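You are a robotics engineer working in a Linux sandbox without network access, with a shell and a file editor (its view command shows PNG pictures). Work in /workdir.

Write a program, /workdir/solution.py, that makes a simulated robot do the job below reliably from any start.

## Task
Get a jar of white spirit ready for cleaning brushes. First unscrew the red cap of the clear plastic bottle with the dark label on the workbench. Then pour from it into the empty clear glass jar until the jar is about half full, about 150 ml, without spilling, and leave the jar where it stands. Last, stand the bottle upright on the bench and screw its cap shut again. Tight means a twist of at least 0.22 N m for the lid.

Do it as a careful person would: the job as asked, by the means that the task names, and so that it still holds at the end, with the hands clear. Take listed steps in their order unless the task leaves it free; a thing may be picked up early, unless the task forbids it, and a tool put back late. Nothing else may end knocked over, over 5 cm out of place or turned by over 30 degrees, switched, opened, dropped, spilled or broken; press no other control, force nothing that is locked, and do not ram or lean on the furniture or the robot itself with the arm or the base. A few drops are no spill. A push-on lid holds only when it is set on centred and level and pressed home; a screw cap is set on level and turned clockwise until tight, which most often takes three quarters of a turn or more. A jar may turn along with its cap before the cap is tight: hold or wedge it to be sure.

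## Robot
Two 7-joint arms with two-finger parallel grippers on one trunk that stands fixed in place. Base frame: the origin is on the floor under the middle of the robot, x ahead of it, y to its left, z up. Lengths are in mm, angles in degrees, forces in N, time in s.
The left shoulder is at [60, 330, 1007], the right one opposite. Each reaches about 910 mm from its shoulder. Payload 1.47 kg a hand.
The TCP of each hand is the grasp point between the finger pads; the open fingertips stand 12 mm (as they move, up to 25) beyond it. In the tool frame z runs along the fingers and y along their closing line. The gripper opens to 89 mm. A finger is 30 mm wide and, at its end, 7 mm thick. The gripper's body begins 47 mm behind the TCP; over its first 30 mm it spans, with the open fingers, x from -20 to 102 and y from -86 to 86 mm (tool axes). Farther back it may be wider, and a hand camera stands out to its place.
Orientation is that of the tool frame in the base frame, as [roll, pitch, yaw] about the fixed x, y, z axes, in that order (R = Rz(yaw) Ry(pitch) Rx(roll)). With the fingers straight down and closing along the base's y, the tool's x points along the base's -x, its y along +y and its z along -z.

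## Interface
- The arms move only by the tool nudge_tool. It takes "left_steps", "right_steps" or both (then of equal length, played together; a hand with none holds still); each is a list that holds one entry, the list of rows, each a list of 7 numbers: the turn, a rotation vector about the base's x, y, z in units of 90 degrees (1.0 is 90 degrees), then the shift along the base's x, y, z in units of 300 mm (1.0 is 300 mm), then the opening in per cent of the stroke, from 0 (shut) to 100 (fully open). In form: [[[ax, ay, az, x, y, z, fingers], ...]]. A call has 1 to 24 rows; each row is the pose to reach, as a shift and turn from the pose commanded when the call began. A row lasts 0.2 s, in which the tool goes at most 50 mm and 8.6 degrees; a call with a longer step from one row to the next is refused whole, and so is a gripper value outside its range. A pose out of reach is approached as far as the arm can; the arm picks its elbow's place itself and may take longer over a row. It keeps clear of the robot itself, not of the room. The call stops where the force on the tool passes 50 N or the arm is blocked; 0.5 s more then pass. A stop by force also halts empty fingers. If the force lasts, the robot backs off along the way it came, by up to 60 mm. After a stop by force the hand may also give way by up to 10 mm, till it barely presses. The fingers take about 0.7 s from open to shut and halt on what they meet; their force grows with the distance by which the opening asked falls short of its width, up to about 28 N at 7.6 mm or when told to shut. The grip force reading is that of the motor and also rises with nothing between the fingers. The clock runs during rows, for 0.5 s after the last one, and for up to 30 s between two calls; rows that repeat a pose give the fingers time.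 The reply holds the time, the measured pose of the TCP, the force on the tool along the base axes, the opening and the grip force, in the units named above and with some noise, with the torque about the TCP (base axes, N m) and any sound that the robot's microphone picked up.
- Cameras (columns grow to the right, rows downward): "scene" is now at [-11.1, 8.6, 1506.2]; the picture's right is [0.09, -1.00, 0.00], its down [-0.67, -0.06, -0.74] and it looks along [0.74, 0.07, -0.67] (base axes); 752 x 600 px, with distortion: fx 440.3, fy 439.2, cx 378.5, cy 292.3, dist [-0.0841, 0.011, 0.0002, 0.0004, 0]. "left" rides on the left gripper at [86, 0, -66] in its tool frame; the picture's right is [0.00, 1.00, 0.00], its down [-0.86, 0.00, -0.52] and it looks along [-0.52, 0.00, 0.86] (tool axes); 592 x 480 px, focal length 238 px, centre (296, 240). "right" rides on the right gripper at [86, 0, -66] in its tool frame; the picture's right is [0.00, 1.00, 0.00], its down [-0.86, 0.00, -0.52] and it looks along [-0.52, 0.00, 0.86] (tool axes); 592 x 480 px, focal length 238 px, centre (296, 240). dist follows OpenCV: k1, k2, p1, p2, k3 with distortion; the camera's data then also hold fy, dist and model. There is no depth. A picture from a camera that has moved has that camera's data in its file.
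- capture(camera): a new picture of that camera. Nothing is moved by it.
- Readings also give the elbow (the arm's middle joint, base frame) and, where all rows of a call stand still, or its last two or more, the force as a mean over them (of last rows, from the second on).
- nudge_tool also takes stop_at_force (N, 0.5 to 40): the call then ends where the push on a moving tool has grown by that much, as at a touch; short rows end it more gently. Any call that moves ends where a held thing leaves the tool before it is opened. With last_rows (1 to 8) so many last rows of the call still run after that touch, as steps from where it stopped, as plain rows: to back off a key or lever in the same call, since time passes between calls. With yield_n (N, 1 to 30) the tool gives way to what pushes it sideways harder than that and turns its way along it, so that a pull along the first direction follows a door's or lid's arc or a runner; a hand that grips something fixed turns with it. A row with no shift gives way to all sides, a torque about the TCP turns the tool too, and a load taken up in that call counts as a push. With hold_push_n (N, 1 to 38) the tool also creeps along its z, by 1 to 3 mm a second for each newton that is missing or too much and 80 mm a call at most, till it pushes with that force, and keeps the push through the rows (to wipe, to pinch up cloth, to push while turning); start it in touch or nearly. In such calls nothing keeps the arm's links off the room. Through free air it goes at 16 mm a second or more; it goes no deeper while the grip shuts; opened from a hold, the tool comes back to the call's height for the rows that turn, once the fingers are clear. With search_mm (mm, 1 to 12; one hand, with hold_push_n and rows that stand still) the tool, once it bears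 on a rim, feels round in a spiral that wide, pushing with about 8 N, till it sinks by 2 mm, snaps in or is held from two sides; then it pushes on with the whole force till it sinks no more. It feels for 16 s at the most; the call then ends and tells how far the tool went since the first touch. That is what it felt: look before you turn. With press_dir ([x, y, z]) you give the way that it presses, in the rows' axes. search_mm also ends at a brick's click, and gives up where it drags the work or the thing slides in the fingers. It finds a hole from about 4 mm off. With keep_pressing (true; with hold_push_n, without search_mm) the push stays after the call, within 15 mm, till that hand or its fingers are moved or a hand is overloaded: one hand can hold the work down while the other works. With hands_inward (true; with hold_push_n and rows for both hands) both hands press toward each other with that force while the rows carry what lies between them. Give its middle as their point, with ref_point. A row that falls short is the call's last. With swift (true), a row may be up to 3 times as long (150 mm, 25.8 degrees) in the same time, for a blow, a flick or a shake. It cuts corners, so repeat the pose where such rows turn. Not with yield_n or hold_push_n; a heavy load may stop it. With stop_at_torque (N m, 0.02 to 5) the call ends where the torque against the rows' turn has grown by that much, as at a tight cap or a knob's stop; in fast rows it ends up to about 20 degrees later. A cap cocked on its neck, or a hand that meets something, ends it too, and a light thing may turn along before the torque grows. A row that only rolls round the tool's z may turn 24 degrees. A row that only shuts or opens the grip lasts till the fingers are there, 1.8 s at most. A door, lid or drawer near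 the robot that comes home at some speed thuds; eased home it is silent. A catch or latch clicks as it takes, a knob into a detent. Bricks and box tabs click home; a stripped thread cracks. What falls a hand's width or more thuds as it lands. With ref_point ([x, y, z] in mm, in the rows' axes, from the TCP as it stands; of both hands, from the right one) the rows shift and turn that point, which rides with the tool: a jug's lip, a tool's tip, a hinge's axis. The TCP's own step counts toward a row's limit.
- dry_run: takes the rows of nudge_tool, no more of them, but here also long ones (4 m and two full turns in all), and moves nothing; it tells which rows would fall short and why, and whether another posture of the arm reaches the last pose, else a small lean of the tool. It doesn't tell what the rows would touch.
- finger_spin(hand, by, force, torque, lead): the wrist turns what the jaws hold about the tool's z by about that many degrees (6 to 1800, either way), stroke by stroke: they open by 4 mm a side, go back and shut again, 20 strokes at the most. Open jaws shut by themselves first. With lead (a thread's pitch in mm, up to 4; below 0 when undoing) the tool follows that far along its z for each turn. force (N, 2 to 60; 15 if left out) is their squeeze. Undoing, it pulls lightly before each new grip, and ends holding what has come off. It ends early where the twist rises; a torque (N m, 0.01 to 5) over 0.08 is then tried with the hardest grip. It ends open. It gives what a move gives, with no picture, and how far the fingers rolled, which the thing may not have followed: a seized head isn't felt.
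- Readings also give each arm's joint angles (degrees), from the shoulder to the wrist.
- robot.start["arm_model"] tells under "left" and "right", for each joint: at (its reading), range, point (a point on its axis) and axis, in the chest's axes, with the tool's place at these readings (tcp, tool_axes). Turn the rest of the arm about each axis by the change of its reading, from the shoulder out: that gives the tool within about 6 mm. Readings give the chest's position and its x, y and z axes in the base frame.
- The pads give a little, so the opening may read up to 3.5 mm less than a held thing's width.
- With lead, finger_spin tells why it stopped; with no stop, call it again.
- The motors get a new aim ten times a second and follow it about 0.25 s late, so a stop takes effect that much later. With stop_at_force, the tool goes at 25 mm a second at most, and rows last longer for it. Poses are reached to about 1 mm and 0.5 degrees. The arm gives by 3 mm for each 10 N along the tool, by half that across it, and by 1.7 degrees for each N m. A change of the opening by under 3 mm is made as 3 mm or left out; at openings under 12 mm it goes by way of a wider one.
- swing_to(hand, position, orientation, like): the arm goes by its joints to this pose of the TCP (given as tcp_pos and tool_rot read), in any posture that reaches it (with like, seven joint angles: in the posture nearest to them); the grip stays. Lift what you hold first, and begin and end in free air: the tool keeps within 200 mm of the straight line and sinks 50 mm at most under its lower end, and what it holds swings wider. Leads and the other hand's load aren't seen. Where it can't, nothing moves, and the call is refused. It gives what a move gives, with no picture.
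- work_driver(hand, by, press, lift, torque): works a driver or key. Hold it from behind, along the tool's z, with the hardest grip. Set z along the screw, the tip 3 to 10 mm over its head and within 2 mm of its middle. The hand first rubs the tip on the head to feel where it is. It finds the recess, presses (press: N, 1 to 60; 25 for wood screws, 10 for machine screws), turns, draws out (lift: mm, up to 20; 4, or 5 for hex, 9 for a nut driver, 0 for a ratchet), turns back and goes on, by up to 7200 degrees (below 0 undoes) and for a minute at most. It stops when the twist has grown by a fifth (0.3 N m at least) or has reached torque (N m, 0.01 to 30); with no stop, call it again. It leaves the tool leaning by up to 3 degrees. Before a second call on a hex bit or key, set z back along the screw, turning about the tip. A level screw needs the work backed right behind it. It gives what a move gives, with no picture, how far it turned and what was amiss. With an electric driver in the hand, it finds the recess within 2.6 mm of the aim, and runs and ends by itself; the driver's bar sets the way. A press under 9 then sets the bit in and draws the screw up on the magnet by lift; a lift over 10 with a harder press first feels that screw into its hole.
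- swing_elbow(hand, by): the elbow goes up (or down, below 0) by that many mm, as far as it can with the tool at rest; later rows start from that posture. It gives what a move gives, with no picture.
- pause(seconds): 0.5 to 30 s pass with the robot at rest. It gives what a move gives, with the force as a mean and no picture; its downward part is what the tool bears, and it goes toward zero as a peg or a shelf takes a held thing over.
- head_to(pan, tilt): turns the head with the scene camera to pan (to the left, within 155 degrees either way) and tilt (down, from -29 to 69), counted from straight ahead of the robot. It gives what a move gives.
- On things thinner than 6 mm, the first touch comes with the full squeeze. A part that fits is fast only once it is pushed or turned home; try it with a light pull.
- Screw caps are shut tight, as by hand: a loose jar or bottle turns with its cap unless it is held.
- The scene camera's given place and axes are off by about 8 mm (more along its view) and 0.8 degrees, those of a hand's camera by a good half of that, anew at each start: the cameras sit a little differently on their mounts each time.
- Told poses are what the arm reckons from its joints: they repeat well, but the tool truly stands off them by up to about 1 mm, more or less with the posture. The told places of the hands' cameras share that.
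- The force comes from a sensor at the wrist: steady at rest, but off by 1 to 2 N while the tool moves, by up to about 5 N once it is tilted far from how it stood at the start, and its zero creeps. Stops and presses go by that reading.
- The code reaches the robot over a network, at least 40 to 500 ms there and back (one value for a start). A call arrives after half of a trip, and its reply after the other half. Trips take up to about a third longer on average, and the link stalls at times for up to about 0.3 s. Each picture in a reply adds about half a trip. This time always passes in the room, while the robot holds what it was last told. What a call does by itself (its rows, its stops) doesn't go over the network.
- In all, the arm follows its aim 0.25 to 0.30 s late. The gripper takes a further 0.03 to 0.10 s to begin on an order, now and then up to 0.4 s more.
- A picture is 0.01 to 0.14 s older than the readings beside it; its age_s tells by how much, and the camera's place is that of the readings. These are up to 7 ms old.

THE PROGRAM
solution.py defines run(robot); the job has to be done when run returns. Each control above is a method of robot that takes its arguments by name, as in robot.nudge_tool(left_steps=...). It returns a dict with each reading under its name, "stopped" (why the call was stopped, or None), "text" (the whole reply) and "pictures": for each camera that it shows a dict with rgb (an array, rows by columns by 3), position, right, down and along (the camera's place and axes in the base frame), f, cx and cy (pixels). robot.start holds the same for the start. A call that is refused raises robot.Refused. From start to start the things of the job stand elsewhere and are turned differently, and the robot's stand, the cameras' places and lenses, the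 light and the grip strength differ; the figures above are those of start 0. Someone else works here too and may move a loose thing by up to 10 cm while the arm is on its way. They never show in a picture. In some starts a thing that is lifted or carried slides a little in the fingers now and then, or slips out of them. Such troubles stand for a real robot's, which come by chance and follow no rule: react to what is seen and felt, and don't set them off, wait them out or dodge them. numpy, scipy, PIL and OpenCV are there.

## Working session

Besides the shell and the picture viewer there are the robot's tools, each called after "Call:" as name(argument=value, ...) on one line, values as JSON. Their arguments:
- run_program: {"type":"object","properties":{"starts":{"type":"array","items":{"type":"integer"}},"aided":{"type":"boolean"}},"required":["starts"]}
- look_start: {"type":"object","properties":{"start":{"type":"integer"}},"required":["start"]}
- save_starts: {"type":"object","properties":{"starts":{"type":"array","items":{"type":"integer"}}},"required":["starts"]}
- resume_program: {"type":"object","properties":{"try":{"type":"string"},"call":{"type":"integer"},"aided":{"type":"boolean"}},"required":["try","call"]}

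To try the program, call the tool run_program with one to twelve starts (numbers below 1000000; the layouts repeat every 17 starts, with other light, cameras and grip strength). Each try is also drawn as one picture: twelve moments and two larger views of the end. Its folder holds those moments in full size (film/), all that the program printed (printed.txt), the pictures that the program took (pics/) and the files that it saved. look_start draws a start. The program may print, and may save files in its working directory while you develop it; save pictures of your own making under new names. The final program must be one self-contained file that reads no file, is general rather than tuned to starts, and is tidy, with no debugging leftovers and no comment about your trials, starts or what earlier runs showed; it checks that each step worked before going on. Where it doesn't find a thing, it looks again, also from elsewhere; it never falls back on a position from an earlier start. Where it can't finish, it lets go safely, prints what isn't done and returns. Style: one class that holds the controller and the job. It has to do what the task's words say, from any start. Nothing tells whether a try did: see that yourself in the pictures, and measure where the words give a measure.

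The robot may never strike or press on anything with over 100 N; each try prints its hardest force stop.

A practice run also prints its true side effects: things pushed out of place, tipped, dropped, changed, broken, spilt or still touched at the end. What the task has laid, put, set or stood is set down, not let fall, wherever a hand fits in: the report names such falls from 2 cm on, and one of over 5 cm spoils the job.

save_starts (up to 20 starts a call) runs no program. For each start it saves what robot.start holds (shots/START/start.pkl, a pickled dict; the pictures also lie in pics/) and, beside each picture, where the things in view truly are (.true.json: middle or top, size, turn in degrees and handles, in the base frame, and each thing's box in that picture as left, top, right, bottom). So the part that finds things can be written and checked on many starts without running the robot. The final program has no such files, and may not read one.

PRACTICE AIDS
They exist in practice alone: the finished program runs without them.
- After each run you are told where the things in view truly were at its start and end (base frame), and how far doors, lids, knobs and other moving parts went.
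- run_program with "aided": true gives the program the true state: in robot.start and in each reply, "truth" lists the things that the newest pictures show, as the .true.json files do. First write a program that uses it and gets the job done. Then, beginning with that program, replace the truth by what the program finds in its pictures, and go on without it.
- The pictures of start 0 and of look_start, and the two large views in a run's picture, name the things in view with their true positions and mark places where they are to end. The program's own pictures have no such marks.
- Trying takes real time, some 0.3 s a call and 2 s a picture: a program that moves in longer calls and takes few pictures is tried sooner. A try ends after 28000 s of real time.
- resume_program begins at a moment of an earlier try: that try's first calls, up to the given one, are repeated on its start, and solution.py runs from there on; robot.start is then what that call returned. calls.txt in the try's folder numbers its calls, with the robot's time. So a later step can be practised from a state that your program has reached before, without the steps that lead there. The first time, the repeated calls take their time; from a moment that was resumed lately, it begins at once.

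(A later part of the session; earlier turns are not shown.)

Call:
run_program(starts=[36,22,17,21,24,28,32,33,35,37,40,42], aided=true)

```text
start 36: the program ran to its end; ended at 176 s after 112 calls; force stops 0; side effects: none; picture: runs/012_start36/film.png
truly, at the start (base frame, mm): white spirit bottle middle [701.0, -103.0, 901.0], turned 5.0 degrees; brush jar middle [664.0, 284.0, 834.0], turned -129.0 degrees; lid middle [701.0, -103.0, 1015.0], turned 5.0 degrees
truly, at the end (base frame, mm): white spirit bottle middle [621.0, -120.0, 901.0], turned 7.0 degrees; brush jar middle [664.0, 284.0, 834.0], turned -129.0 degrees; lid middle [621.0, -120.0, 1016.0], turned 103.0 degrees
28, 61, -14, 92, 21]
#106 [2s] t=164.8 capture right TRUE bottle=[622, -120, 902]/0 sh jar=[664, 284, 834]/0 lid=[622, -119, 1016]/0
    cap_height 0.9773067807988127
    screw_cap True
#107 [2s] t=165.9 nudge_tool right p=[623.8, -116.4, 1070.6] F=[0.47, -0.52, -0.03] w=72.8/51.7 q=[4, 31, 28, 61, -14, 92, 21]
#108 [2s] t=166.9 nudge_tool right p=[623.8, -116.4, 1070.5] F=[0.3, -0.5, 0.2] w=72.8/51.7 q=[4, 31, 28, 61, -14, 92, 20]
#109 [5s] t=169.1 nudge_tool right p=[520.0, -280.4, 1189.6] F=[0.8, 0.3, 0.0] w=72.8/88.4 q=[-11, -30, 10, 124, 24, 49, -31]
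#110 [2s] t=170.3 nudge_tool left p=[621.0, -118.3, 910.8] F=[0.67, 0.55, -0.92] w=88.4/88.4 q=[67, 66, -41, 103, 8, -67, 34]
#111 [2s] t=171.5 nudge_tool left p=[565.9, -74.9, 910.6] F=[0.7, 0.7, -0.9] w=88.4/88.4 q=[71, 60, -40, 120, 8, -77, 32]
#112 [8s] t=175.9 nudge_tool left p=[679.9, 399.8, 1189.8] F=[0.4, -0.2, -0.6] w=88.4/88.4 q=[50, 16, -72, 125, -28, -50, 35]
The job is done. The jar holds about 149 ml.
real end 15:13:16

start 22: the program ran to its end; ended at 229 s after 122 calls; force stops 0; side effects: none; picture: runs/012_start22/film.png
truly, at the start (base frame, mm): white spirit bottle middle [639.0, 54.0, 901.0], turned 22.0 degrees; brush jar middle [547.0, 304.0, 834.0], turned 7.0 degrees; lid middle [639.0, 54.0, 1015.0], turned 22.0 degrees
truly, at the end (base frame, mm): white spirit bottle middle [639.0, -135.0, 901.0], turned 6.0 degrees; brush jar middle [547.0, 304.0, 834.0], turned 7.0 degrees; lid middle [639.0, -135.0, 1016.0], turned 106.0 degrees
 22, 57, -12, 93, 20]
#116 [1s] t=216.6 capture right TRUE bottle=[639, -136, 902]/0 sh jar=[547, 304, 834]/0 lid=[639, -136, 1016]/0
    cap_height 1.4580025208121015
    screw_cap True
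#117 [3s] t=218.1 nudge_tool right p=[639.1, -136.5, 1070.4] F=[0.14, 0.0, -0.46] w=72.8/54.4 q=[6, 32, 22, 57, -12, 93, 21]
#118 [2s] t=219.2 nudge_tool right p=[639.1, -136.5, 1070.4] F=[0.1, 0.2, -0.6] w=72.8/54.4 q=[6, 32, 22, 57, -12, 93, 20]
#119 [6s] t=221.5 nudge_tool right p=[520.0, -280.1, 1190.0] F=[-0.5, -1.1, -0.5] w=72.8/88.4 q=[-7, -29, 7, 124, 22, 49, -29]
#120 [2s] t=222.8 nudge_tool left p=[637.8, -133.5, 910.4] F=[-0.69, -0.76, 0.53] w=88.8/88.4 q=[52, 61, -19, 96, 4, -65, 15]
#121 [2s] t=224.1 nudge_tool left p=[582.1, -90.6, 911.5] F=[-0.7, -1.3, 0.7] w=88.8/88.4 q=[54, 54, -18, 114, 4, -75, 14]
#122 [7s] t=228.6 nudge_tool left p=[679.2, 400.1, 1189.6] F=[-0.3, -0.6, 0.2] w=88.8/88.4 q=[30, 8, -47, 127, -23, -47, 22]
The job is done. The jar holds about 156 ml.
real end 15:17:04

start 17: the program ran to its end; ended at 192 s after 119 calls; force stops 0; side effects: none; picture: runs/012_start17/film.png
truly, at the start (base frame, mm): white spirit bottle middle [841.0, -271.0, 901.0], turned -157.0 degrees; brush jar middle [646.0, 0.0, 834.0], turned -163.0 degrees
truly, at the end (base frame, mm): white spirit bottle middle [702.0, -266.0, 901.0], turned -145.0 degrees; brush jar middle [646.0, 0.0, 834.0], turned -163.0 degrees; lid middle [620.0, -181.0, 791.0], turned -74.0 degrees
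l changed by as much as was asked
#113 [3s] t=177.1 nudge_tool right p=[651.6, -231.3, 963.2] F=[-0.7, 0.74, 0.54] w=0.0/52.9 q=[-35, 45, 68, 80, -42, 82, -157]
#114 [4s] t=178.5 nudge_tool right p=[651.9, -232.0, 1032.4] F=[-0.3, -0.1, -0.4] w=0.0/52.9 q=[-31, 42, 68, 69, -39, 92, -160]
#115 [8s] t=181.7 nudge_tool right p=[651.7, -230.7, 1032.6] F=[-0.7, 0.4, -0.1] w=0.0/52.9 q=[-16, 30, 38, 71, -18, 85, 10]
#116 [8s] t=184.4 nudge_tool right p=[519.5, -281.7, 1190.7] F=[0.7, -2.3, -1.2] w=0.0/88.9 q=[-30, -32, 22, 123, 36, 54, -39]
#117 [3s] t=186.1 nudge_tool left p=[651.0, -232.6, 910.2] F=[0.65, 1.46, -1.41] w=88.6/88.9 q=[78, 94, -75, 76, 22, -39, 64] {'heard': 'thud'}
#118 [2s] t=187.5 nudge_tool left p=[595.2, -190.2, 910.4] F=[0.4, 1.3, -1.2] w=88.6/88.9 q=[90, 90, -70, 99, 20, -50, 64]
#119 [8s] t=192.3 nudge_tool left p=[679.3, 400.5, 1191.2] F=[0.0, 2.0, 0.0] w=88.6/88.9 q=[55, 41, -93, 122, -32, -62, 66]
The job is not done. The jar holds about 154 ml.
real end 15:17:38

start 21: the program ran to its end; ended at 200 s after 111 calls; force stops 0; side effects: none; picture: runs/012_start21/film.png
truly, at the start (base frame, mm): white spirit bottle middle [817.0, 28.0, 901.0], turned 48.0 degrees; brush jar middle [658.0, 14.0, 834.0], turned 51.0 degrees
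truly, at the end (base frame, mm): white spirit bottle middle [645.0, -187.0, 901.0], turned 44.0 degrees; brush jar middle [658.0, 14.0, 834.0], turned 51.0 degrees; lid middle [645.0, -187.0, 1016.0], turned 132.0 degrees
25, 60, -12, 92, 21]
#105 [2s] t=188.6 capture right TRUE bottle=[645, -186, 902]/0 sh jar=[658, 14, 834]/0 lid=[645, -186, 1016]/0
    cap_height 2.1913848860340295
    screw_cap True
#106 [2s] t=189.8 nudge_tool right p=[646.4, -184.7, 1070.7] F=[0.54, 0.87, 0.07] w=73.3/53.9 q=[-1, 31, 25, 60, -12, 92, 21]
#107 [2s] t=190.9 nudge_tool right p=[646.4, -184.7, 1070.6] F=[0.5, 0.9, 0.1] w=73.3/53.9 q=[-1, 31, 25, 60, -12, 92, 20]
#108 [6s] t=193.3 nudge_tool right p=[519.5, -280.0, 1190.2] F=[0.0, 0.5, 0.7] w=73.3/88.9 q=[-12, -30, 10, 124, 25, 49, -31]
#109 [2s] t=194.5 nudge_tool left p=[645.2, -186.2, 910.5] F=[-1.58, 0.37, 1.83] w=88.9/88.9 q=[86, 94, -74, 90, 26, -38, 63]
#110 [2s] t=195.8 nudge_tool left p=[584.0, -151.9, 910.5] F=[-1.6, -0.4, 1.8] w=88.9/88.9 q=[97, 89, -70, 109, 26, -46, 62]
#111 [7s] t=200.2 nudge_tool left p=[680.0, 400.2, 1189.9] F=[-2.6, 0.5, 0.9] w=88.9/88.9 q=[55, 35, -90, 122, -32, -59, 59]
The job is done. The jar holds about 152 ml.
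real end 15:13:28

start 24: the program ran to its end; ended at 251 s after 115 calls; force stops 0; side effects: none; picture: runs/012_start24/film.png
truly, at the start (base frame, mm): white spirit bottle middle [731.0, 24.0, 901.0], turned -36.0 degrees; brush jar middle [778.0, 324.0, 834.0], turned 140.0 degrees; lid middle [731.0, 24.0, 1015.0], turned -36.0 degrees
truly, at the end (base frame, mm): white spirit bottle middle [625.0, -122.0, 901.0], turned -47.0 degrees; brush jar middle [778.0, 324.0, 834.0], turned 140.0 degrees; lid middle [625.0, -122.0, 1016.0], turned 50.0 degrees
, 62, -12, 91, 21]
#109 [2s] t=236.5 capture right TRUE bottle=[624, -121, 902]/0 sh jar=[778, 324, 834]/0 lid=[623, -120, 1016]/0
    cap_height 3.027161006643041
    screw_cap True
#110 [4s] t=238.8 nudge_tool right p=[623.6, -119.6, 1069.5] F=[0.0, -0.18, -0.18] w=74.4/54.4 q=[5, 30, 25, 62, -12, 91, 21]
#111 [3s] t=240.3 nudge_tool right p=[623.5, -119.6, 1069.6] F=[0.1, -0.2, -0.3] w=74.4/54.4 q=[5, 30, 25, 62, -12, 91, 20]
#112 [7s] t=242.9 nudge_tool right p=[519.1, -280.1, 1190.1] F=[0.3, 0.1, -0.6] w=74.4/88.4 q=[-8, -30, 8, 124, 22, 49, -30]
#113 [4s] t=244.6 nudge_tool left p=[621.9, -119.5, 908.9] F=[-0.01, -0.13, 0.18] w=88.8/88.4 q=[82, 85, -67, 104, 13, -62, 63]
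#114 [3s] t=246.2 nudge_tool left p=[566.2, -75.9, 909.2] F=[-0.2, 0.1, 0.1] w=88.8/88.4 q=[89, 82, -66, 121, 14, -72, 64]
#115 [9s] t=250.9 nudge_tool left p=[679.6, 400.2, 1189.8] F=[-0.6, -0.1, -0.1] w=88.8/88.4 q=[54, 44, -95, 121, -34, -63, 69]
The job is done. The jar holds about 149 ml.
real end 15:19:37

start 28: the program ran to its end; ended at 217 s after 114 calls; force stops 0; side effects: none; picture: runs/012_start28/film.png
truly, at the start (base frame, mm): white spirit bottle middle [614.0, -298.0, 901.0], turned -13.0 degrees; brush jar middle [709.0, 26.0, 834.0], turned 87.0 degrees; lid middle [614.0, -298.0, 1015.0], turned -13.0 degrees
truly, at the end (base frame, mm): white spirit bottle middle [597.0, -283.0, 901.0], turned -3.0 degrees; brush jar middle [709.0, 26.0, 834.0], turned 87.0 degrees; lid middle [597.0, -283.0, 1016.0], turned 94.0 degrees
4, -10, 84, 20]
#108 [2s] t=202.6 capture right TRUE bottle=[597, -283, 902]/0 sh jar=[709, 26, 834]/0 lid=[597, -283, 1016]/0
    cap_height 3.0203218275313475
    screw_cap True
#109 [3s] t=204.5 nudge_tool right p=[596.9, -280.1, 1069.1] F=[0.26, -0.2, 0.02] w=73.0/54.3 q=[-29, 16, 41, 84, -10, 84, 21]
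#110 [3s] t=205.8 nudge_tool right p=[596.8, -280.0, 1069.2] F=[0.3, -0.4, 0.1] w=73.0/54.3 q=[-29, 16, 41, 84, -10, 84, 20]
#111 [7s] t=208.5 nudge_tool right p=[519.7, -279.9, 1190.3] F=[0.2, -0.3, -0.2] w=73.0/88.5 q=[-28, -32, 22, 123, 35, 53, -38]
#112 [3s] t=210.0 nudge_tool left p=[595.9, -280.8, 908.9] F=[-0.07, -0.79, 0.93] w=88.5/88.5 q=[78, 90, -67, 74, 14, -48, 60]
#113 [2s] t=211.5 nudge_tool left p=[549.4, -227.9, 909.2] F=[-0.1, -1.0, 0.1] w=88.5/88.5 q=[88, 84, -65, 97, 13, -60, 60]
#114 [9s] t=216.6 nudge_tool left p=[679.4, 400.5, 1189.9] F=[0.0, -0.7, 0.5] w=88.5/88.5 q=[54, 41, -93, 122, -33, -62, 65]
The job is done. The jar holds about 146 ml.
real end 15:17:42

start 32: the program ran to its end; ended at 234 s after 112 calls; force stops 0; side effects: none; picture: runs/012_start32/film.png
truly, at the start (base frame, mm): white spirit bottle middle [680.0, -238.0, 901.0], turned 158.0 degrees; brush jar middle [552.0, -50.0, 834.0], turned -59.0 degrees; lid middle [680.0, -238.0, 1015.0], turned 158.0 degrees
truly, at the end (base frame, mm): white spirit bottle middle [584.0, -291.0, 901.0], turned 155.0 degrees; brush jar middle [552.0, -50.0, 834.0], turned -59.0 degrees; lid middle [584.0, -291.0, 1016.0], turned -101.0 degrees
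 -8, 84, 20]
#106 [2s] t=218.2 capture right TRUE bottle=[584, -292, 902]/0 sh jar=[552, -50, 834]/0 lid=[584, -293, 1016]/0
    cap_height 1.3323546908168282
    screw_cap True
#107 [4s] t=220.5 nudge_tool right p=[582.6, -296.3, 1070.7] F=[-0.02, -0.17, 0.0] w=73.6/54.4 q=[-34, 13, 43, 88, -8, 84, 20]
#108 [3s] t=222.0 nudge_tool right p=[582.6, -296.3, 1070.7] F=[0.0, -0.2, 0.1] w=73.6/54.4 q=[-34, 13, 43, 88, -8, 84, 20]
#109 [7s] t=224.9 nudge_tool right p=[520.1, -281.0, 1190.3] F=[0.2, 1.6, -0.9] w=73.6/89.0 q=[-30, -32, 23, 123, 36, 54, -39]
#110 [3s] t=226.6 nudge_tool left p=[582.7, -292.0, 910.1] F=[-2.02, -0.28, -0.17] w=89.0/89.0 q=[82, 84, -53, 74, 35, -38, 30]
#111 [3s] t=228.3 nudge_tool left p=[527.5, -248.9, 910.0] F=[-2.1, -0.1, 0.2] w=89.0/89.0 q=[91, 74, -50, 96, 32, -50, 32]
#112 [10s] t=233.9 nudge_tool left p=[679.1, 399.4, 1189.6] F=[-1.8, -0.3, -1.0] w=89.0/89.0 q=[50, 16, -73, 126, -28, -50, 35]
The job is done. The jar holds about 149 ml.
real end 15:18:20

start 33: the program ran to its end; ended at 163 s after 101 calls; force stops 0; side effects: none; picture: runs/012_start33/film.png
truly, at the start (base frame, mm): white spirit bottle middle [655.0, -219.0, 901.0], turned -85.0 degrees; brush jar middle [621.0, -13.0, 834.0], turned 105.0 degrees; lid middle [655.0, -219.0, 1015.0], turned -85.0 degrees
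truly, at the end (base frame, mm): white spirit bottle middle [657.0, -219.0, 901.0], turned -85.0 degrees; brush jar middle [621.0, -13.0, 834.0], turned 105.0 degrees; lid middle [657.0, -219.0, 1016.0], turned 8.0 degrees
 60, -13, 91, 21]
#95 [2s] t=151.0 capture right TRUE bottle=[657, -217, 902]/1 sh jar=[621, -13, 834]/0 lid=[658, -216, 1016]/1
    cap_height 0.8513195899847688
    screw_cap True
#96 [2s] t=152.3 nudge_tool right p=[658.2, -213.4, 1070.5] F=[-0.12, 0.3, 0.06] w=74.7/54.2 q=[-4, 31, 25, 60, -13, 91, 21]
#97 [2s] t=153.3 nudge_tool right p=[658.2, -213.5, 1070.5] F=[-0.1, 0.2, 0.1] w=74.7/54.2 q=[-4, 31, 25, 60, -13, 91, 20]
#98 [5s] t=155.5 nudge_tool right p=[519.6, -280.1, 1190.0] F=[0.0, 0.7, -0.1] w=74.7/88.3 q=[-14, -30, 12, 124, 26, 50, -32]
#99 [2s] t=156.8 nudge_tool left p=[656.2, -216.7, 910.0] F=[-0.35, -1.29, -0.18] w=88.7/88.3 q=[82, 94, -74, 80, 28, -34, 60]
#100 [4s] t=158.2 nudge_tool left p=[595.8, -180.9, 909.8] F=[-0.2, -1.2, -0.1] w=88.7/88.3 q=[94, 89, -69, 101, 26, -43, 59]
#101 [6s] t=162.8 nudge_tool left p=[679.5, 400.3, 1190.2] F=[-0.6, -1.6, -0.1] w=88.7/88.3 q=[55, 32, -88, 123, -33, -57, 56]
The job is done. The jar holds about 150 ml.
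real end 15:11:54

start 35: the program ran to its end; ended at 189 s after 114 calls; force stops 0; side effects: none; picture: runs/012_start35/film.png
truly, at the start (base frame, mm): white spirit bottle middle [780.0, -5.0, 901.0], turned 148.0 degrees; brush jar middle [725.0, 244.0, 834.0], turned -122.0 degrees
truly, at the end (base frame, mm): white spirit bottle middle [621.0, -120.0, 901.0], turned 145.0 degrees; brush jar middle [725.0, 244.0, 834.0], turned -122.0 degrees; lid middle [621.0, -120.0, 1016.0], turned -121.0 degrees
 63, -14, 90, 21]
#108 [1s] t=177.7 capture right TRUE bottle=[621, -120, 902]/0 sh jar=[725, 244, 834]/0 lid=[621, -120, 1016]/0
    cap_height 1.6101980933461846
    screw_cap True
#109 [2s] t=179.0 nudge_tool right p=[622.9, -120.8, 1071.1] F=[0.23, -0.14, 0.07] w=75.2/54.4 q=[2, 30, 29, 63, -14, 90, 21]
#110 [2s] t=180.0 nudge_tool right p=[622.9, -120.8, 1071.1] F=[0.3, 0.1, 0.1] w=75.2/54.4 q=[2, 30, 29, 63, -14, 90, 20]
#111 [5s] t=182.4 nudge_tool right p=[520.1, -280.5, 1190.0] F=[1.2, -0.4, 1.5] w=75.2/88.9 q=[-12, -30, 10, 124, 25, 50, -32]
#112 [2s] t=183.8 nudge_tool left p=[623.4, -120.5, 911.2] F=[-0.75, -0.4, -0.27] w=88.6/88.9 q=[79, 80, -62, 103, 13, -63, 57]
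#113 [2s] t=185.1 nudge_tool left p=[568.3, -76.8, 911.1] F=[-1.1, -0.6, 0.3] w=88.6/88.9 q=[86, 77, -62, 120, 13, -73, 58]
#114 [7s] t=189.3 nudge_tool left p=[679.7, 400.1, 1190.7] F=[-0.5, -0.7, 0.2] w=88.6/88.9 q=[55, 37, -91, 122, -33, -59, 61]
The job is done. The jar holds about 149 ml.
real end 15:15:11

start 37: the program ran to its end; ended at 238 s after 115 calls; force stops 0; side effects: none; picture: runs/012_start37/film.png
truly, at the start (base frame, mm): white spirit bottle middle [675.0, -343.0, 901.0], turned -13.0 degrees; brush jar middle [715.0, 193.0, 834.0], turned -97.0 degrees
truly, at the end (base frame, mm): white spirit bottle middle [607.0, -264.0, 901.0], turned -3.0 degrees; brush jar middle [715.0, 193.0, 834.0], turned -97.0 degrees; lid middle [607.0, -264.0, 1016.0], turned 103.0 degrees
, -11, 85, 20]
#109 [2s] t=222.6 capture right TRUE bottle=[607, -264, 902]/0 sh jar=[715, 193, 834]/0 lid=[607, -264, 1016]/0
    cap_height 1.0395240028919943
    screw_cap True
#110 [4s] t=224.8 nudge_tool right p=[606.0, -266.7, 1070.7] F=[0.19, -0.77, 0.33] w=72.9/54.4 q=[-24, 18, 38, 81, -11, 85, 20]
#111 [3s] t=226.3 nudge_tool right p=[606.0, -266.7, 1070.7] F=[0.2, -0.9, 0.4] w=72.9/54.4 q=[-24, 18, 38, 81, -11, 85, 20]
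#112 [8s] t=229.1 nudge_tool right p=[519.3, -280.2, 1189.7] F=[0.1, -0.2, -0.1] w=72.9/88.4 q=[-26, -32, 20, 123, 34, 53, -38]
#113 [3s] t=230.7 nudge_tool left p=[605.2, -263.6, 911.2] F=[0.32, 0.05, -0.32] w=88.8/88.4 q=[77, 87, -65, 77, 13, -49, 58]
#114 [3s] t=232.5 nudge_tool left p=[557.1, -211.9, 911.0] F=[0.3, 0.2, 0.0] w=88.8/88.4 q=[87, 82, -63, 99, 12, -61, 58]
#115 [11s] t=237.7 nudge_tool left p=[679.6, 400.8, 1189.7] F=[0.2, -0.1, -0.1] w=88.8/88.4 q=[54, 38, -91, 122, -33, -60, 62]
The job is done. The jar holds about 145 ml.
real end 15:18:20

start 40: the program ran to its end; ended at 200 s after 112 calls; force stops 0; side effects: none; picture: runs/012_start40/film.png
truly, at the start (base frame, mm): white spirit bottle middle [812.0, 2.0, 901.0], turned 80.0 degrees; brush jar middle [671.0, 130.0, 834.0], turned -131.0 degrees
truly, at the end (base frame, mm): white spirit bottle middle [626.0, -123.0, 901.0], turned 72.0 degrees; brush jar middle [671.0, 130.0, 834.0], turned -131.0 degrees; lid middle [626.0, -123.0, 1016.0], turned 170.0 degrees
 28, 61, -14, 91, 21]
#106 [2s] t=186.9 capture right TRUE bottle=[626, -122, 902]/0 sh jar=[671, 130, 834]/0 lid=[626, -122, 1016]/0
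    cap_height 1.8979042535414692
    screw_cap True
#107 [2s] t=188.5 nudge_tool right p=[627.9, -121.7, 1072.3] F=[0.28, 0.09, 0.04] w=74.3/54.4 q=[3, 31, 28, 61, -14, 91, 21]
#108 [2s] t=189.6 nudge_tool right p=[627.9, -121.8, 1072.2] F=[0.1, 0.2, 0.1] w=74.3/54.4 q=[3, 31, 28, 61, -14, 91, 20]
#109 [6s] t=192.2 nudge_tool right p=[519.5, -280.1, 1190.0] F=[-0.1, -0.1, 0.6] w=74.3/88.7 q=[-11, -30, 10, 124, 24, 50, -31]
#110 [2s] t=193.6 nudge_tool left p=[626.1, -122.9, 911.1] F=[0.02, 0.41, 0.24] w=88.7/88.7 q=[78, 80, -61, 102, 12, -63, 55]
#111 [2s] t=195.1 nudge_tool left p=[571.1, -78.8, 912.0] F=[-0.1, 0.4, 0.2] w=88.7/88.7 q=[85, 76, -60, 119, 13, -73, 56]
#112 [7s] t=199.5 nudge_tool left p=[679.1, 400.5, 1189.9] F=[-0.1, 0.4, 0.7] w=88.7/88.7 q=[55, 36, -90, 122, -33, -60, 60]
The job is done. The jar holds about 154 ml.
real end 15:14:51

start 42: the program ran to its end; ended at 190 s after 100 calls; force stops 0; side effects: none; picture: runs/012_start42/film.png
truly, at the start (base frame, mm): white spirit bottle middle [593.0, -193.0, 901.0], turned -172.0 degrees; brush jar middle [765.0, 191.0, 834.0], turned -58.0 degrees; lid middle [593.0, -193.0, 1015.0], turned -172.0 degrees
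truly, at the end (base frame, mm): white spirit bottle middle [608.0, -207.0, 901.0], turned -180.0 degrees; brush jar middle [765.0, 191.0, 834.0], turned -58.0 degrees; lid middle [608.0, -207.0, 1016.0], turned -65.0 degrees
77, -12, 86, 20]
#94 [1s] t=176.9 capture right TRUE bottle=[608, -207, 902]/0 sh jar=[765, 191, 834]/0 lid=[608, -207, 1016]/0
    cap_height -0.4968262798025762
    screw_cap True
#95 [2s] t=178.7 nudge_tool right p=[607.7, -206.7, 1071.4] F=[-0.06, -0.39, 0.12] w=72.9/54.0 q=[-17, 21, 38, 77, -12, 86, 20]
#96 [2s] t=180.0 nudge_tool right p=[607.7, -206.7, 1071.4] F=[0.0, -0.3, 0.1] w=72.9/54.0 q=[-17, 21, 38, 77, -12, 86, 20]
#97 [5s] t=182.4 nudge_tool right p=[519.6, -280.1, 1189.9] F=[0.1, 0.7, -0.2] w=72.9/88.8 q=[-24, -31, 19, 123, 32, 52, -36]
#98 [2s] t=183.9 nudge_tool left p=[606.4, -205.6, 911.7] F=[0.1, -3.01, -0.44] w=88.8/88.8 q=[80, 85, -65, 90, 13, -57, 60]
#99 [3s] t=185.4 nudge_tool left p=[555.6, -155.9, 912.0] F=[0.4, -2.9, -0.3] w=88.8/88.8 q=[89, 81, -64, 110, 13, -67, 61]
#100 [7s] t=190.2 nudge_tool left p=[679.5, 400.8, 1190.4] F=[-0.2, -3.7, -0.5] w=88.8/88.8 q=[54, 40, -93, 121, -34, -62, 66]
The job is done. The jar holds about 148 ml.
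real end 15:16:33
```

```bash
cd /workdir && cut -c1-330 runs/012_start17/printed.txt | tail -90
```

```text
#60 [10s] t=118.0 capture scene TRUE bottle=[708, 113, 902]/80 sh jar=[646, 0, 834]/0 lid=[652, -231, 1070]/0
    seen_amount (None, 'tilt', 85.4)
#61 [25s] t=119.3 nudge_tool left p=[689.5, 81.2, 909.1] F=[0.7, 1.4, -4.0] w=72.7/34.6 q=[72, 100, -99, 112, -25, -66, 29]
#62 [11s] t=119.3 capture scene TRUE bottle=[708, 113, 903]/81 sh jar=[646, 0, 834]/0 lid=[652, -231, 1070]/0
    seen_amount (None, 'tilt', 86.4)
#63 [22s] t=120.7 nudge_tool left p=[689.2, 81.2, 910.8] F=[0.6, 1.1, -4.3] w=72.7/34.6 q=[73, 100, -100, 112, -26, -66, 28]
#64 [11s] t=120.7 capture scene TRUE bottle=[708, 113, 905]/82 sh jar=[646, 0, 834]/0 lid=[652, -231, 1070]/0
    seen_amount (None, 'tilt', 87.4)
#65 [29s] t=122.0 nudge_tool left p=[689.5, 80.9, 910.9] F=[0.6, 1.3, -4.3] w=72.7/34.6 q=[73, 100, -100, 112, -26, -66, 28]
#66 [11s] t=122.0 capture scene TRUE bottle=[708, 113, 906]/83 sh jar=[646, 0, 834]/0 lid=[652, -231, 1070]/0
    seen_amount (None, 'tilt', 88.4)
#67 [29s] t=123.5 nudge_tool left p=[689.6, 81.1, 911.4] F=[0.5, 1.3, -4.0] w=72.7/34.6 q=[73, 99, -99, 113, -27, -65, 26]
#68 [11s] t=123.5 capture scene TRUE bottle=[708, 113, 908]/84 sh jar=[646, 0, 834]/0 lid=[652, -231, 1070]/0
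    seen_amount (None, 'tilt', 89.3)
#69 [22s] t=124.8 nudge_tool left p=[689.3, 80.6, 913.0] F=[0.2, 1.4, -4.4] w=72.7/34.6 q=[74, 99, -100, 113, -27, -65, 26]
#70 [12s] t=124.8 capture scene TRUE bottle=[708, 113, 910]/85 sh jar=[646, 0, 834]/0 lid=[652, -231, 1070]/0
    seen_amount (None, 'tilt', 90.3)
#71 [36s] t=126.2 nudge_tool left p=[689.6, 80.4, 914.5] F=[0.4, 1.4, -4.1] w=72.7/34.6 q=[74, 99, -100, 113, -28, -64, 25]
#72 [12s] t=126.2 capture scene TRUE bottle=[708, 112, 912]/86 sh jar=[646, 0, 834]/0 lid=[652, -231, 1070]/0
    seen_amount (None, 'tilt', 91.3)
#73 [35s] t=127.5 nudge_tool left p=[688.7, 80.3, 915.7] F=[-0.1, 1.7, -4.1] w=72.7/34.6 q=[74, 99, -100, 113, -28, -64, 25]
#74 [12s] t=127.5 capture scene TRUE bottle=[707, 112, 914]/87 sh jar=[646, 0, 834]/0 lid=[652, -231, 1070]/0
    seen_amount (None, 'tilt', 92.2)
#75 [41s] t=128.9 nudge_tool left p=[688.8, 80.4, 916.9] F=[0.2, 1.3, -3.7] w=72.7/34.6 q=[74, 99, -101, 113, -28, -64, 25]
#76 [14s] t=128.9 capture scene TRUE bottle=[707, 112, 916]/88 sh jar=[646, 0, 834]/0 lid=[652, -231, 1070]/0
    seen_amount (17.9, 'tilt', 93.2)
#77 [39s] t=130.2 nudge_tool left p=[689.1, 80.3, 917.6] F=[0.1, 1.2, -3.5] w=72.7/34.6 q=[74, 100, -101, 113, -29, -64, 24]
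#78 [13s] t=130.2 capture scene TRUE bottle=[708, 112, 917]/89 sh jar=[646, 0, 834]/0 lid=[652, -231, 1070]/0
    seen_amount (37.8, 'tilt', 93.9)
#79 [43s] t=131.6 nudge_tool left p=[689.4, 80.2, 918.6] F=[0.3, 1.2, -3.6] w=72.7/34.6 q=[74, 100, -101, 113, -29, -63, 24]
#80 [15s] t=131.6 capture scene TRUE bottle=[708, 112, 918]/89 sh jar=[646, 0, 834]/0 lid=[652, -231, 1070]/0
    seen_amount (56.7, 'tilt', 94.3)
#81 [44s] t=133.0 nudge_tool left p=[689.6, 80.3, 919.3] F=[0.2, 1.4, -3.5] w=72.7/34.6 q=[74, 99, -101, 113, -29, -63, 24]
#82 [15s] t=133.0 capture scene TRUE bottle=[708, 112, 919]/89 sh jar=[646, 0, 834]/0 lid=[652, -231, 1070]/0
    seen_amount (71.7, 'tilt', 94.7)
#83 [41s] t=134.4 nudge_tool left p=[688.6, 80.3, 919.7] F=[0.2, 1.4, -3.4] w=72.7/34.6 q=[75, 100, -102, 113, -29, -63, 24]
#84 [13s] t=134.4 capture scene TRUE bottle=[707, 112, 919]/90 sh jar=[646, 0, 834]/0 lid=[652, -231, 1070]/0
    seen_amount (83.1, 'tilt', 95.1)
#85 [32s] t=135.7 nudge_tool left p=[689.1, 80.4, 920.8] F=[0.2, 1.6, -3.0] w=72.7/34.6 q=[74, 100, -102, 113, -30, -63, 24]
#86 [10s] t=135.7 capture scene TRUE bottle=[708, 112, 921]/90 sh jar=[646, 0, 834]/0 lid=[652, -231, 1070]/0
    seen_amount (103.2, 'tilt', 95.6)
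#87 [27s] t=137.0 nudge_tool left p=[689.1, 80.4, 920.6] F=[0.4, 1.3, -3.2] w=72.7/34.6 q=[74, 100, -102, 113, -30, -63, 24]
#88 [10s] t=137.0 capture scene TRUE bottle=[708, 112, 921]/90 sh jar=[646, 0, 834]/0 lid=[652, -231, 1070]/0
    seen_amount (116.0, 'tilt', 95.7)
#89 [30s] t=138.4 nudge_tool left p=[689.1, 80.4, 920.6] F=[0.29, 1.38, -3.15] w=72.7/34.6 q=[74, 100, -102, 113, -30, -63, 24]
#90 [8s] t=138.4 capture scene TRUE bottle=[708, 112, 921]/90 sh jar=[646, 0, 834]/0 lid=[652, -231, 1070]/0
    seen_amount (126.8, 'tilt', 95.7)
#91 [21s] t=139.8 nudge_tool left p=[689.1, 80.5, 920.7] F=[0.3, 1.4, -3.1] w=72.7/34.6 q=[74, 100, -102, 113, -30, -63, 24]
#92 [6s] t=139.8 capture scene TRUE bottle=[708, 112, 921]/90 sh jar=[646, 0, 834]/0 lid=[652, -231, 1070]/0
    seen_amount (134.9, 'tilt', 95.7)
#93 [16s] t=141.2 nudge_tool left p=[689.1, 80.4, 920.7] F=[0.3, 1.4, -3.0] w=72.7/34.6 q=[74, 100, -102, 113, -30, -63, 24]
#94 [7s] t=141.2 capture scene TRUE bottle=[708, 112, 921]/90 sh jar=[646, 0, 834]/0 lid=[652, -231, 1070]/0
    seen_amount (141.3, 'tilt', 95.8)
#95 [17s] t=142.6 nudge_tool left p=[689.2, 80.3, 921.3] F=[0.3, 1.3, -2.8] w=72.7/34.6 q=[75, 100, -102, 113, -30, -63, 24]
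#96 [7s] t=142.6 capture scene TRUE bottle=[708, 112, 922]/91 sh jar=[646, 0, 834]/0 lid=[652, -231, 1070]/0
    seen_amount (146.7, 'tilt', 95.9)
#97 [21s] t=144.3 nudge_tool left p=[689.9, 81.1, 907.7] F=[0.3, 1.2, -2.7] w=72.7/34.6 q=[72, 98, -97, 112, -24, -66, 28]
#98 [11s] t=146.1 pause left p=[689.9, 81.2, 907.8] F=[0.34, 1.1, -2.81] w=72.7/34.6 q=[72, 98, -97, 112, -25, -66, 28]
#99 [3s] t=146.1 capture scene TRUE bottle=[708, 113, 901]/79 sh jar=[646, 0, 834]/0 lid=[652, -231, 1070]/0
    seen_amount (153.6, 'tilt', 83.9)
    fill (153.6, np.float64(95.91247021649258))
#100 [13s] t=150.8 nudge_tool left p=[704.8, 127.7, 1087.9] F=[0.7, 1.4, -3.8] w=72.7/34.6 q=[50, 62, -76, 101, -24, -84, 72]
#101 [3s] t=150.8 capture scene TRUE bottle=[711, 122, 1051]/15 sh jar=[646, 0, 834]/0 lid=[652, -231, 1070]/0
    track_jar (array([646. ,  -1. , 781.3]), array([645. ,  -1. , 781.3]))
#102 [8s] t=153.8 nudge_tool left p=[547.1, -150.8, 1094.7] F=[0.5, 1.3, -3.5] w=72.7/34.6 q=[103, 61, -84, 119, -8, -50, 65]
#103 [3s] t=153.8 capture left TRUE bottle=[553, -156, 1058]/15 sh jar=[646, 0, 834]/0 lid=[652, -231, 1070]/0
    find_mouth (True, array([ 81.7,   2.3, -17.6]))
#104 [8s] t=157.2 nudge_tool left p=[667.2, -241.2, 959.1] F=[0.8, 1.4, -3.3] w=72.7/34.6 q=[75, 88, -76, 73, 12, -37, 68]
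#105 [6s] t=160.0 nudge_tool left p=[667.2, -241.7, 941.1] F=[0.9, 1.5, -3.1] w=72.7/34.6 q=[75, 91, -76, 72, 15, -36, 66] STOP: stopped in row 10 (left hand): the force on the tool changed by as much as was asked
#106 [4s] t=161.4 nudge_tool left p=[667.2, -241.6, 941.1] F=[0.69, 1.42, -1.84] w=88.6/34.6 q=[75, 91, -76, 72, 16, -36, 66]
#107 [2s] t=161.4 capture left TRUE bottle=[700, -265, 901]/0 sh jar=[646, 0, 834]/0 lid=[652, -231, 1070]/0
    find_mouth (False, array([ 81.7,   2.3, -17.6]))
#108 [2s] t=161.4 capture left TRUE bottle=[700, -265, 901]/0 sh jar=[646, 0, 834]/0 lid=[652, -231, 1070]/0
    find_mouth (False, array([ 81.7,   2.3, -17.6]))
The bottle's neck is not seen; going by the left hand's grip on it.
    find_neck [ 651.7 -233.1  779.8]
#109 [3s] t=163.6 nudge_tool left p=[651.2, -233.1, 910.3] F=[0.6, 1.4, -1.0] w=88.6/34.6 q=[78, 95, -75, 76, 22, -39, 64]
#110 [4s] t=165.3 nudge_tool left p=[651.1, -232.6, 910.1] F=[0.43, 1.54, -0.97] w=0.0/34.6 q=[78, 95, -75, 76, 22, -39, 64]
Not done: standing the bottle, as the bottle is not between the fingers.
#111 [13s] t=170.9 nudge_tool right p=[651.6, -232.1, 1012.7] F=[-0.5, 0.0, -0.4] w=0.0/33.5 q=[-33, 44, 70, 73, -40, 89, -159]
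#112 [14s] t=175.8 nudge_tool right p=[651.5, -230.2, 962.7] F=[-0.8, 0.3, 0.2] w=0.0/33.5 q=[-35, 45, 68, 80, -42, 82, -157] STOP: stopped in row 21 (right hand): the force on the tool changed by as much as was asked
#113 [3s] t=177.1 nudge_tool right p=[651.6, -231.3, 963.2] F=[-0.7, 0.74, 0.54] w=0.0/52.9 q=[-35, 45, 68, 80, -42, 82, -157]
#114 [4s] t=178.5 nudge_tool right p=[651.9, -232.0, 1032.4] F=[-0.3, -0.1, -0.4] w=0.0/52.9 q=[-31, 42, 68, 69, -39, 92, -160]
#115 [8s] t=181.7 nudge_tool right p=[651.7, -230.7, 1032.6] F=[-0.7, 0.4, -0.1] w=0.0/52.9 q=[-16, 30, 38, 71, -18, 85, 10]
#116 [8s] t=184.4 nudge_tool right p=[519.5, -281.7, 1190.7] F=[0.7, -2.3, -1.2] w=0.0/88.9 q=[-30, -32, 22, 123, 36, 54, -39]
#117 [3s] t=186.1 nudge_tool left p=[651.0, -232.6, 910.2] F=[0.65, 1.46, -1.41] w=88.6/88.9 q=[78, 94, -75, 76, 22, -39, 64] {'heard': 'thud'}
#118 [2s] t=187.5 nudge_tool left p=[595.2, -190.2, 910.4] F=[0.4, 1.3, -1.2] w=88.6/88.9 q=[90, 90, -70, 99, 20, -50, 64]
#119 [8s] t=192.3 nudge_tool left p=[679.3, 400.5, 1191.2] F=[0.0, 2.0, 0.0] w=88.6/88.9 q=[55, 41, -93, 122, -32, -62, 66]
The job is not done. The jar holds about 154 ml.
real end 15:17:38                                                                                                                                                                                                                                                                                                                         
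```

View /workdir/runs/012_start17/film.png

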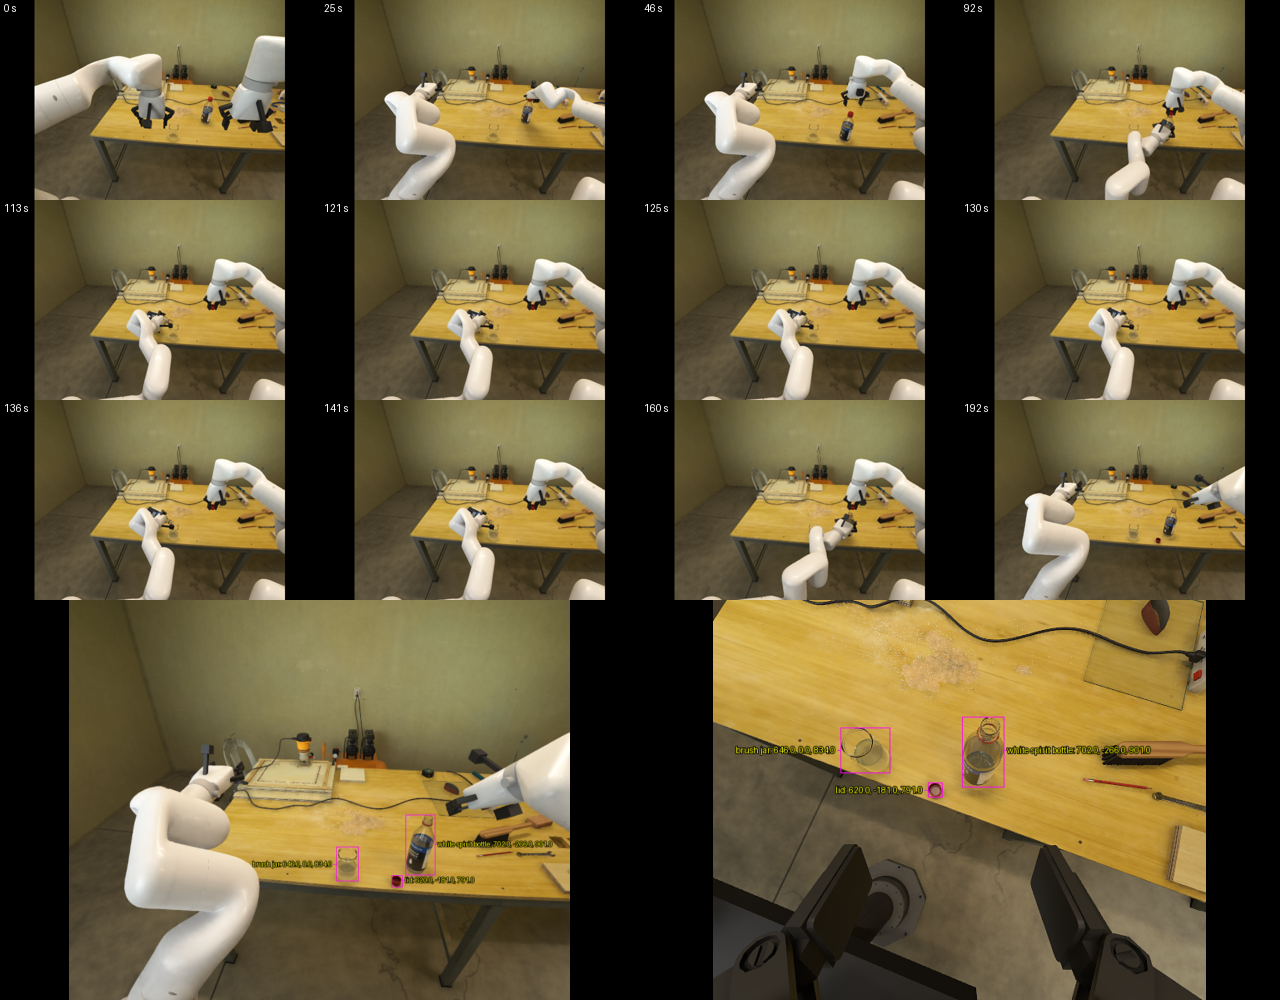

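```bash
cd /workdir && cut -c1-260 runs/012_start17/printed.txt | sed -n '48,100p'
```

```text
    track_jar (array([647. ,  -3. , 781.3]), array([645. ,  -1. , 781.3]))
    check_bottle (array([ 651. , -229.7,  781.3]), 2.3)
#30 [2s] t=54.5 nudge_tool left p=[650.9, -229.7, 911.8] F=[1.3, 1.2, -1.3] w=88.9/88.9 q=[79, 96, -78, 78, 20, -39, 69]
#31 [1s] t=55.8 pause left p=[651.0, -229.4, 911.5] F=[1.05, 1.55, -1.31] w=88.9/88.9 q=[79, 96, -78, 78, 20, -39, 69]
#32 [4s] t=57.3 nudge_tool left p=[650.6, -229.9, 911.8] F=[0.81, 1.26, -1.23] w=75.2/88.9 q=[79, 96, -78, 78, 20, -39, 69]
    grip_body (array([ 651. , -229.7,  781.3]), np.float64(-37.43014539616758))
#33 [3s] t=58.8 nudge_tool right p=[651.0, -229.9, 1060.7] F=[0.1, -0.2, -0.1] w=75.2/53.6 q=[-26, 39, 62, 65, -33, 94, 17]
#34 [2s] t=58.8 capture right TRUE bottle=[651, -231, 902]/0 sh jar=[646, 0, 834]/0 lid=[652, -230, 1016]/0
    track_jar (array([646. ,  -2. , 781.3]), array([645. ,  -1. , 781.3]))
    check_bottle (array([ 652.5, -229. ,  781.3]), 1.7)
#35 [3s] t=60.6 nudge_tool right p=[652.6, -228.9, 1026.0] F=[-0.3, 0.0, -0.1] w=75.2/53.6 q=[-29, 39, 63, 71, -34, 88, 18]
#36 [3s] t=62.2 nudge_tool right p=[652.5, -229.5, 1026.0] F=[-0.03, -1.08, 0.06] w=75.2/34.6 q=[-29, 39, 63, 72, -34, 88, 18]
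#37 [70s] t=92.5 finger_spin right p=[651.7, -231.7, 1035.1] F=[0.0, 0.0, -0.3] w=74.9/34.6 q=[-31, 44, 71, 69, -41, 93, -160] STOP: it has come off its thread and is still held {'fingers rolled': -361.0, 'strokes': 4}
#38 [4s] t=93.8 nudge_tool right p=[651.4, -231.7, 1047.0] F=[-0.1, -0.1, 0.0] w=74.9/34.6 q=[-30, 44, 71, 66, -40, 95, -160]
#39 [3s] t=95.0 nudge_tool right p=[651.7, -231.3, 1079.9] F=[-0.1, 0.0, -0.1] w=74.9/34.6 q=[-25, 43, 69, 58, -40, 101, -162]
#40 [2s] t=95.0 capture left TRUE bottle=[652, -231, 901]/0 sh jar=[646, 0, 834]/0 lid=[652, -231, 1070]/0
    find_mouth (True, array([111.8,   1. ,   1.6]))
    find_neck [ 651.2 -232.4  780.4]
#41 [2s] t=95.0 capture right TRUE bottle=[652, -231, 901]/0 sh jar=[646, 0, 834]/0 lid=[652, -231, 1070]/0
    cap_offset [0.4 0.3 0.3]
#42 [3s] t=97.0 nudge_tool left p=[650.5, -230.6, 927.4] F=[1.4, 1.6, -1.7] w=75.2/34.6 q=[79, 93, -77, 79, 17, -39, 69]
#43 [8s] t=100.1 nudge_tool left p=[531.0, -139.5, 1059.4] F=[0.7, 1.3, -4.9] w=73.1/34.6 q=[106, 69, -85, 124, -4, -54, 70]
#44 [3s] t=101.4 pause left p=[531.3, -139.7, 1059.2] F=[0.73, 1.19, -5.02] w=73.1/34.6 q=[106, 69, -85, 124, -4, -54, 70]
    lift_bottle (433, 84.5)
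#45 [1s] t=101.4 dry_run left every row is in reach
    plan_pour (np.float64(-17.93170940125765), 22)
#46 [7s] t=104.2 nudge_tool left p=[689.9, 139.8, 1057.5] F=[0.9, 0.8, -5.0] w=72.7/34.6 q=[51, 69, -79, 105, -18, -89, 74]
#47 [3s] t=104.2 capture left TRUE bottle=[696, 136, 1021]/15 sh jar=[646, 0, 834]/0 lid=[652, -231, 1070]/0
    find_mouth (True, array([ 81.8,   0.5, -18.8]))
#48 [3s] t=104.2 capture scene TRUE bottle=[696, 135, 1021]/15 sh jar=[646, 0, 834]/0 lid=[652, -231, 1070]/0
    track_jar (array([646. ,  -1. , 781.3]), array([645. ,  -1. , 781.3]))
#49 [8s] t=107.8 nudge_tool left p=[695.2, 95.4, 980.2] F=[0.8, 1.3, -4.8] w=72.7/34.6 q=[60, 85, -92, 106, -20, -81, 55]
#50 [3s] t=107.8 capture left TRUE bottle=[709, 112, 950]/37 sh jar=[646, 0, 834]/0 lid=[652, -231, 1070]/0
    find_mouth (True, array([ 82.6,   1.5, -18.2]))
#51 [4s] t=107.8 capture scene TRUE bottle=[709, 112, 950]/37 sh jar=[646, 0, 834]/0 lid=[652, -231, 1070]/0
    track_jar (array([646. ,  -1. , 781.3]), array([645. ,  -1. , 781.3]))
#52 [32s] t=112.5 nudge_tool left p=[690.0, 81.9, 907.0] F=[0.4, 1.1, -4.2] w=72.7/34.6 q=[72, 99, -98, 112, -24, -68, 30]
#53 [13s] t=112.5 capture left TRUE bottle=[709, 113, 899]/78 sh jar=[646, 0, 834]/0 lid=[652, -231, 1070]/0
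    find_mouth (True, array([ 81.9,   0.6, -17.9]))
#54 [15s] t=112.5 capture scene TRUE bottle=[708, 113, 899]/78 sh jar=[646, 0, 834]/0 lid=[652, -231, 1070]/0
    track_jar (array([647. ,  -3. , 781.3]), array([645. ,  -1. , 781.3]))
    shows_wall True
    watch_jar ('scene', array([647. ,  -3. , 781.3]))
#55 [29s] t=114.4 nudge_tool left p=[689.3, 80.3, 907.4] F=[0.6, 1.1, -4.0] w=72.7/34.6 q=[72, 99, -98, 112, -24, -67, 30]
#56 [27s] t=115.6 pause left p=[689.5, 81.1, 906.6] F=[0.77, 1.33, -4.23] w=72.7/34.6 q=[72, 99, -98, 112, -24, -67, 30]
#57 [22s] t=116.6 nudge_tool left p=[689.4, 80.8, 907.9] F=[0.4, 1.3, -4.3] w=72.7/34.6 q=[72, 99, -99, 112, -25, -67, 30]
#58 [10s] t=116.6 capture scene TRUE bottle=[708, 112, 901]/79 sh jar=[646, 0, 834]/0 lid=[652, -231, 1070]/0
    seen_amount (None, 'tilt', 84.5)
#59 [24s] t=118.0 nudge_tool left p=[689.1, 81.3, 908.4] F=[0.4, 1.5, -4.3] w=72.7/34.6 q=[72, 100, -99, 112, -25, -67, 29]
#60 [10s] t=118.0 capture scene TRUE bottle=[708, 113, 902]/80 sh jar=[646, 0, 834]/0 lid=[652, -231, 1070]/0
    seen_amount (None, 'tilt', 85.4)
#61 [25s] t=119.3 nudge_tool left p=[689.5, 81.2, 909.1] F=[0.7, 1.4, -4.0] w=72.7/34.6 q=[72, 100, -99, 112, -25, -66, 29]
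#62 [11s] t=119.3 capture scene TRUE bottle=[708, 113, 903]/81 sh jar=[646, 0, 834]/0 lid=[652, -231, 1070]/0
```

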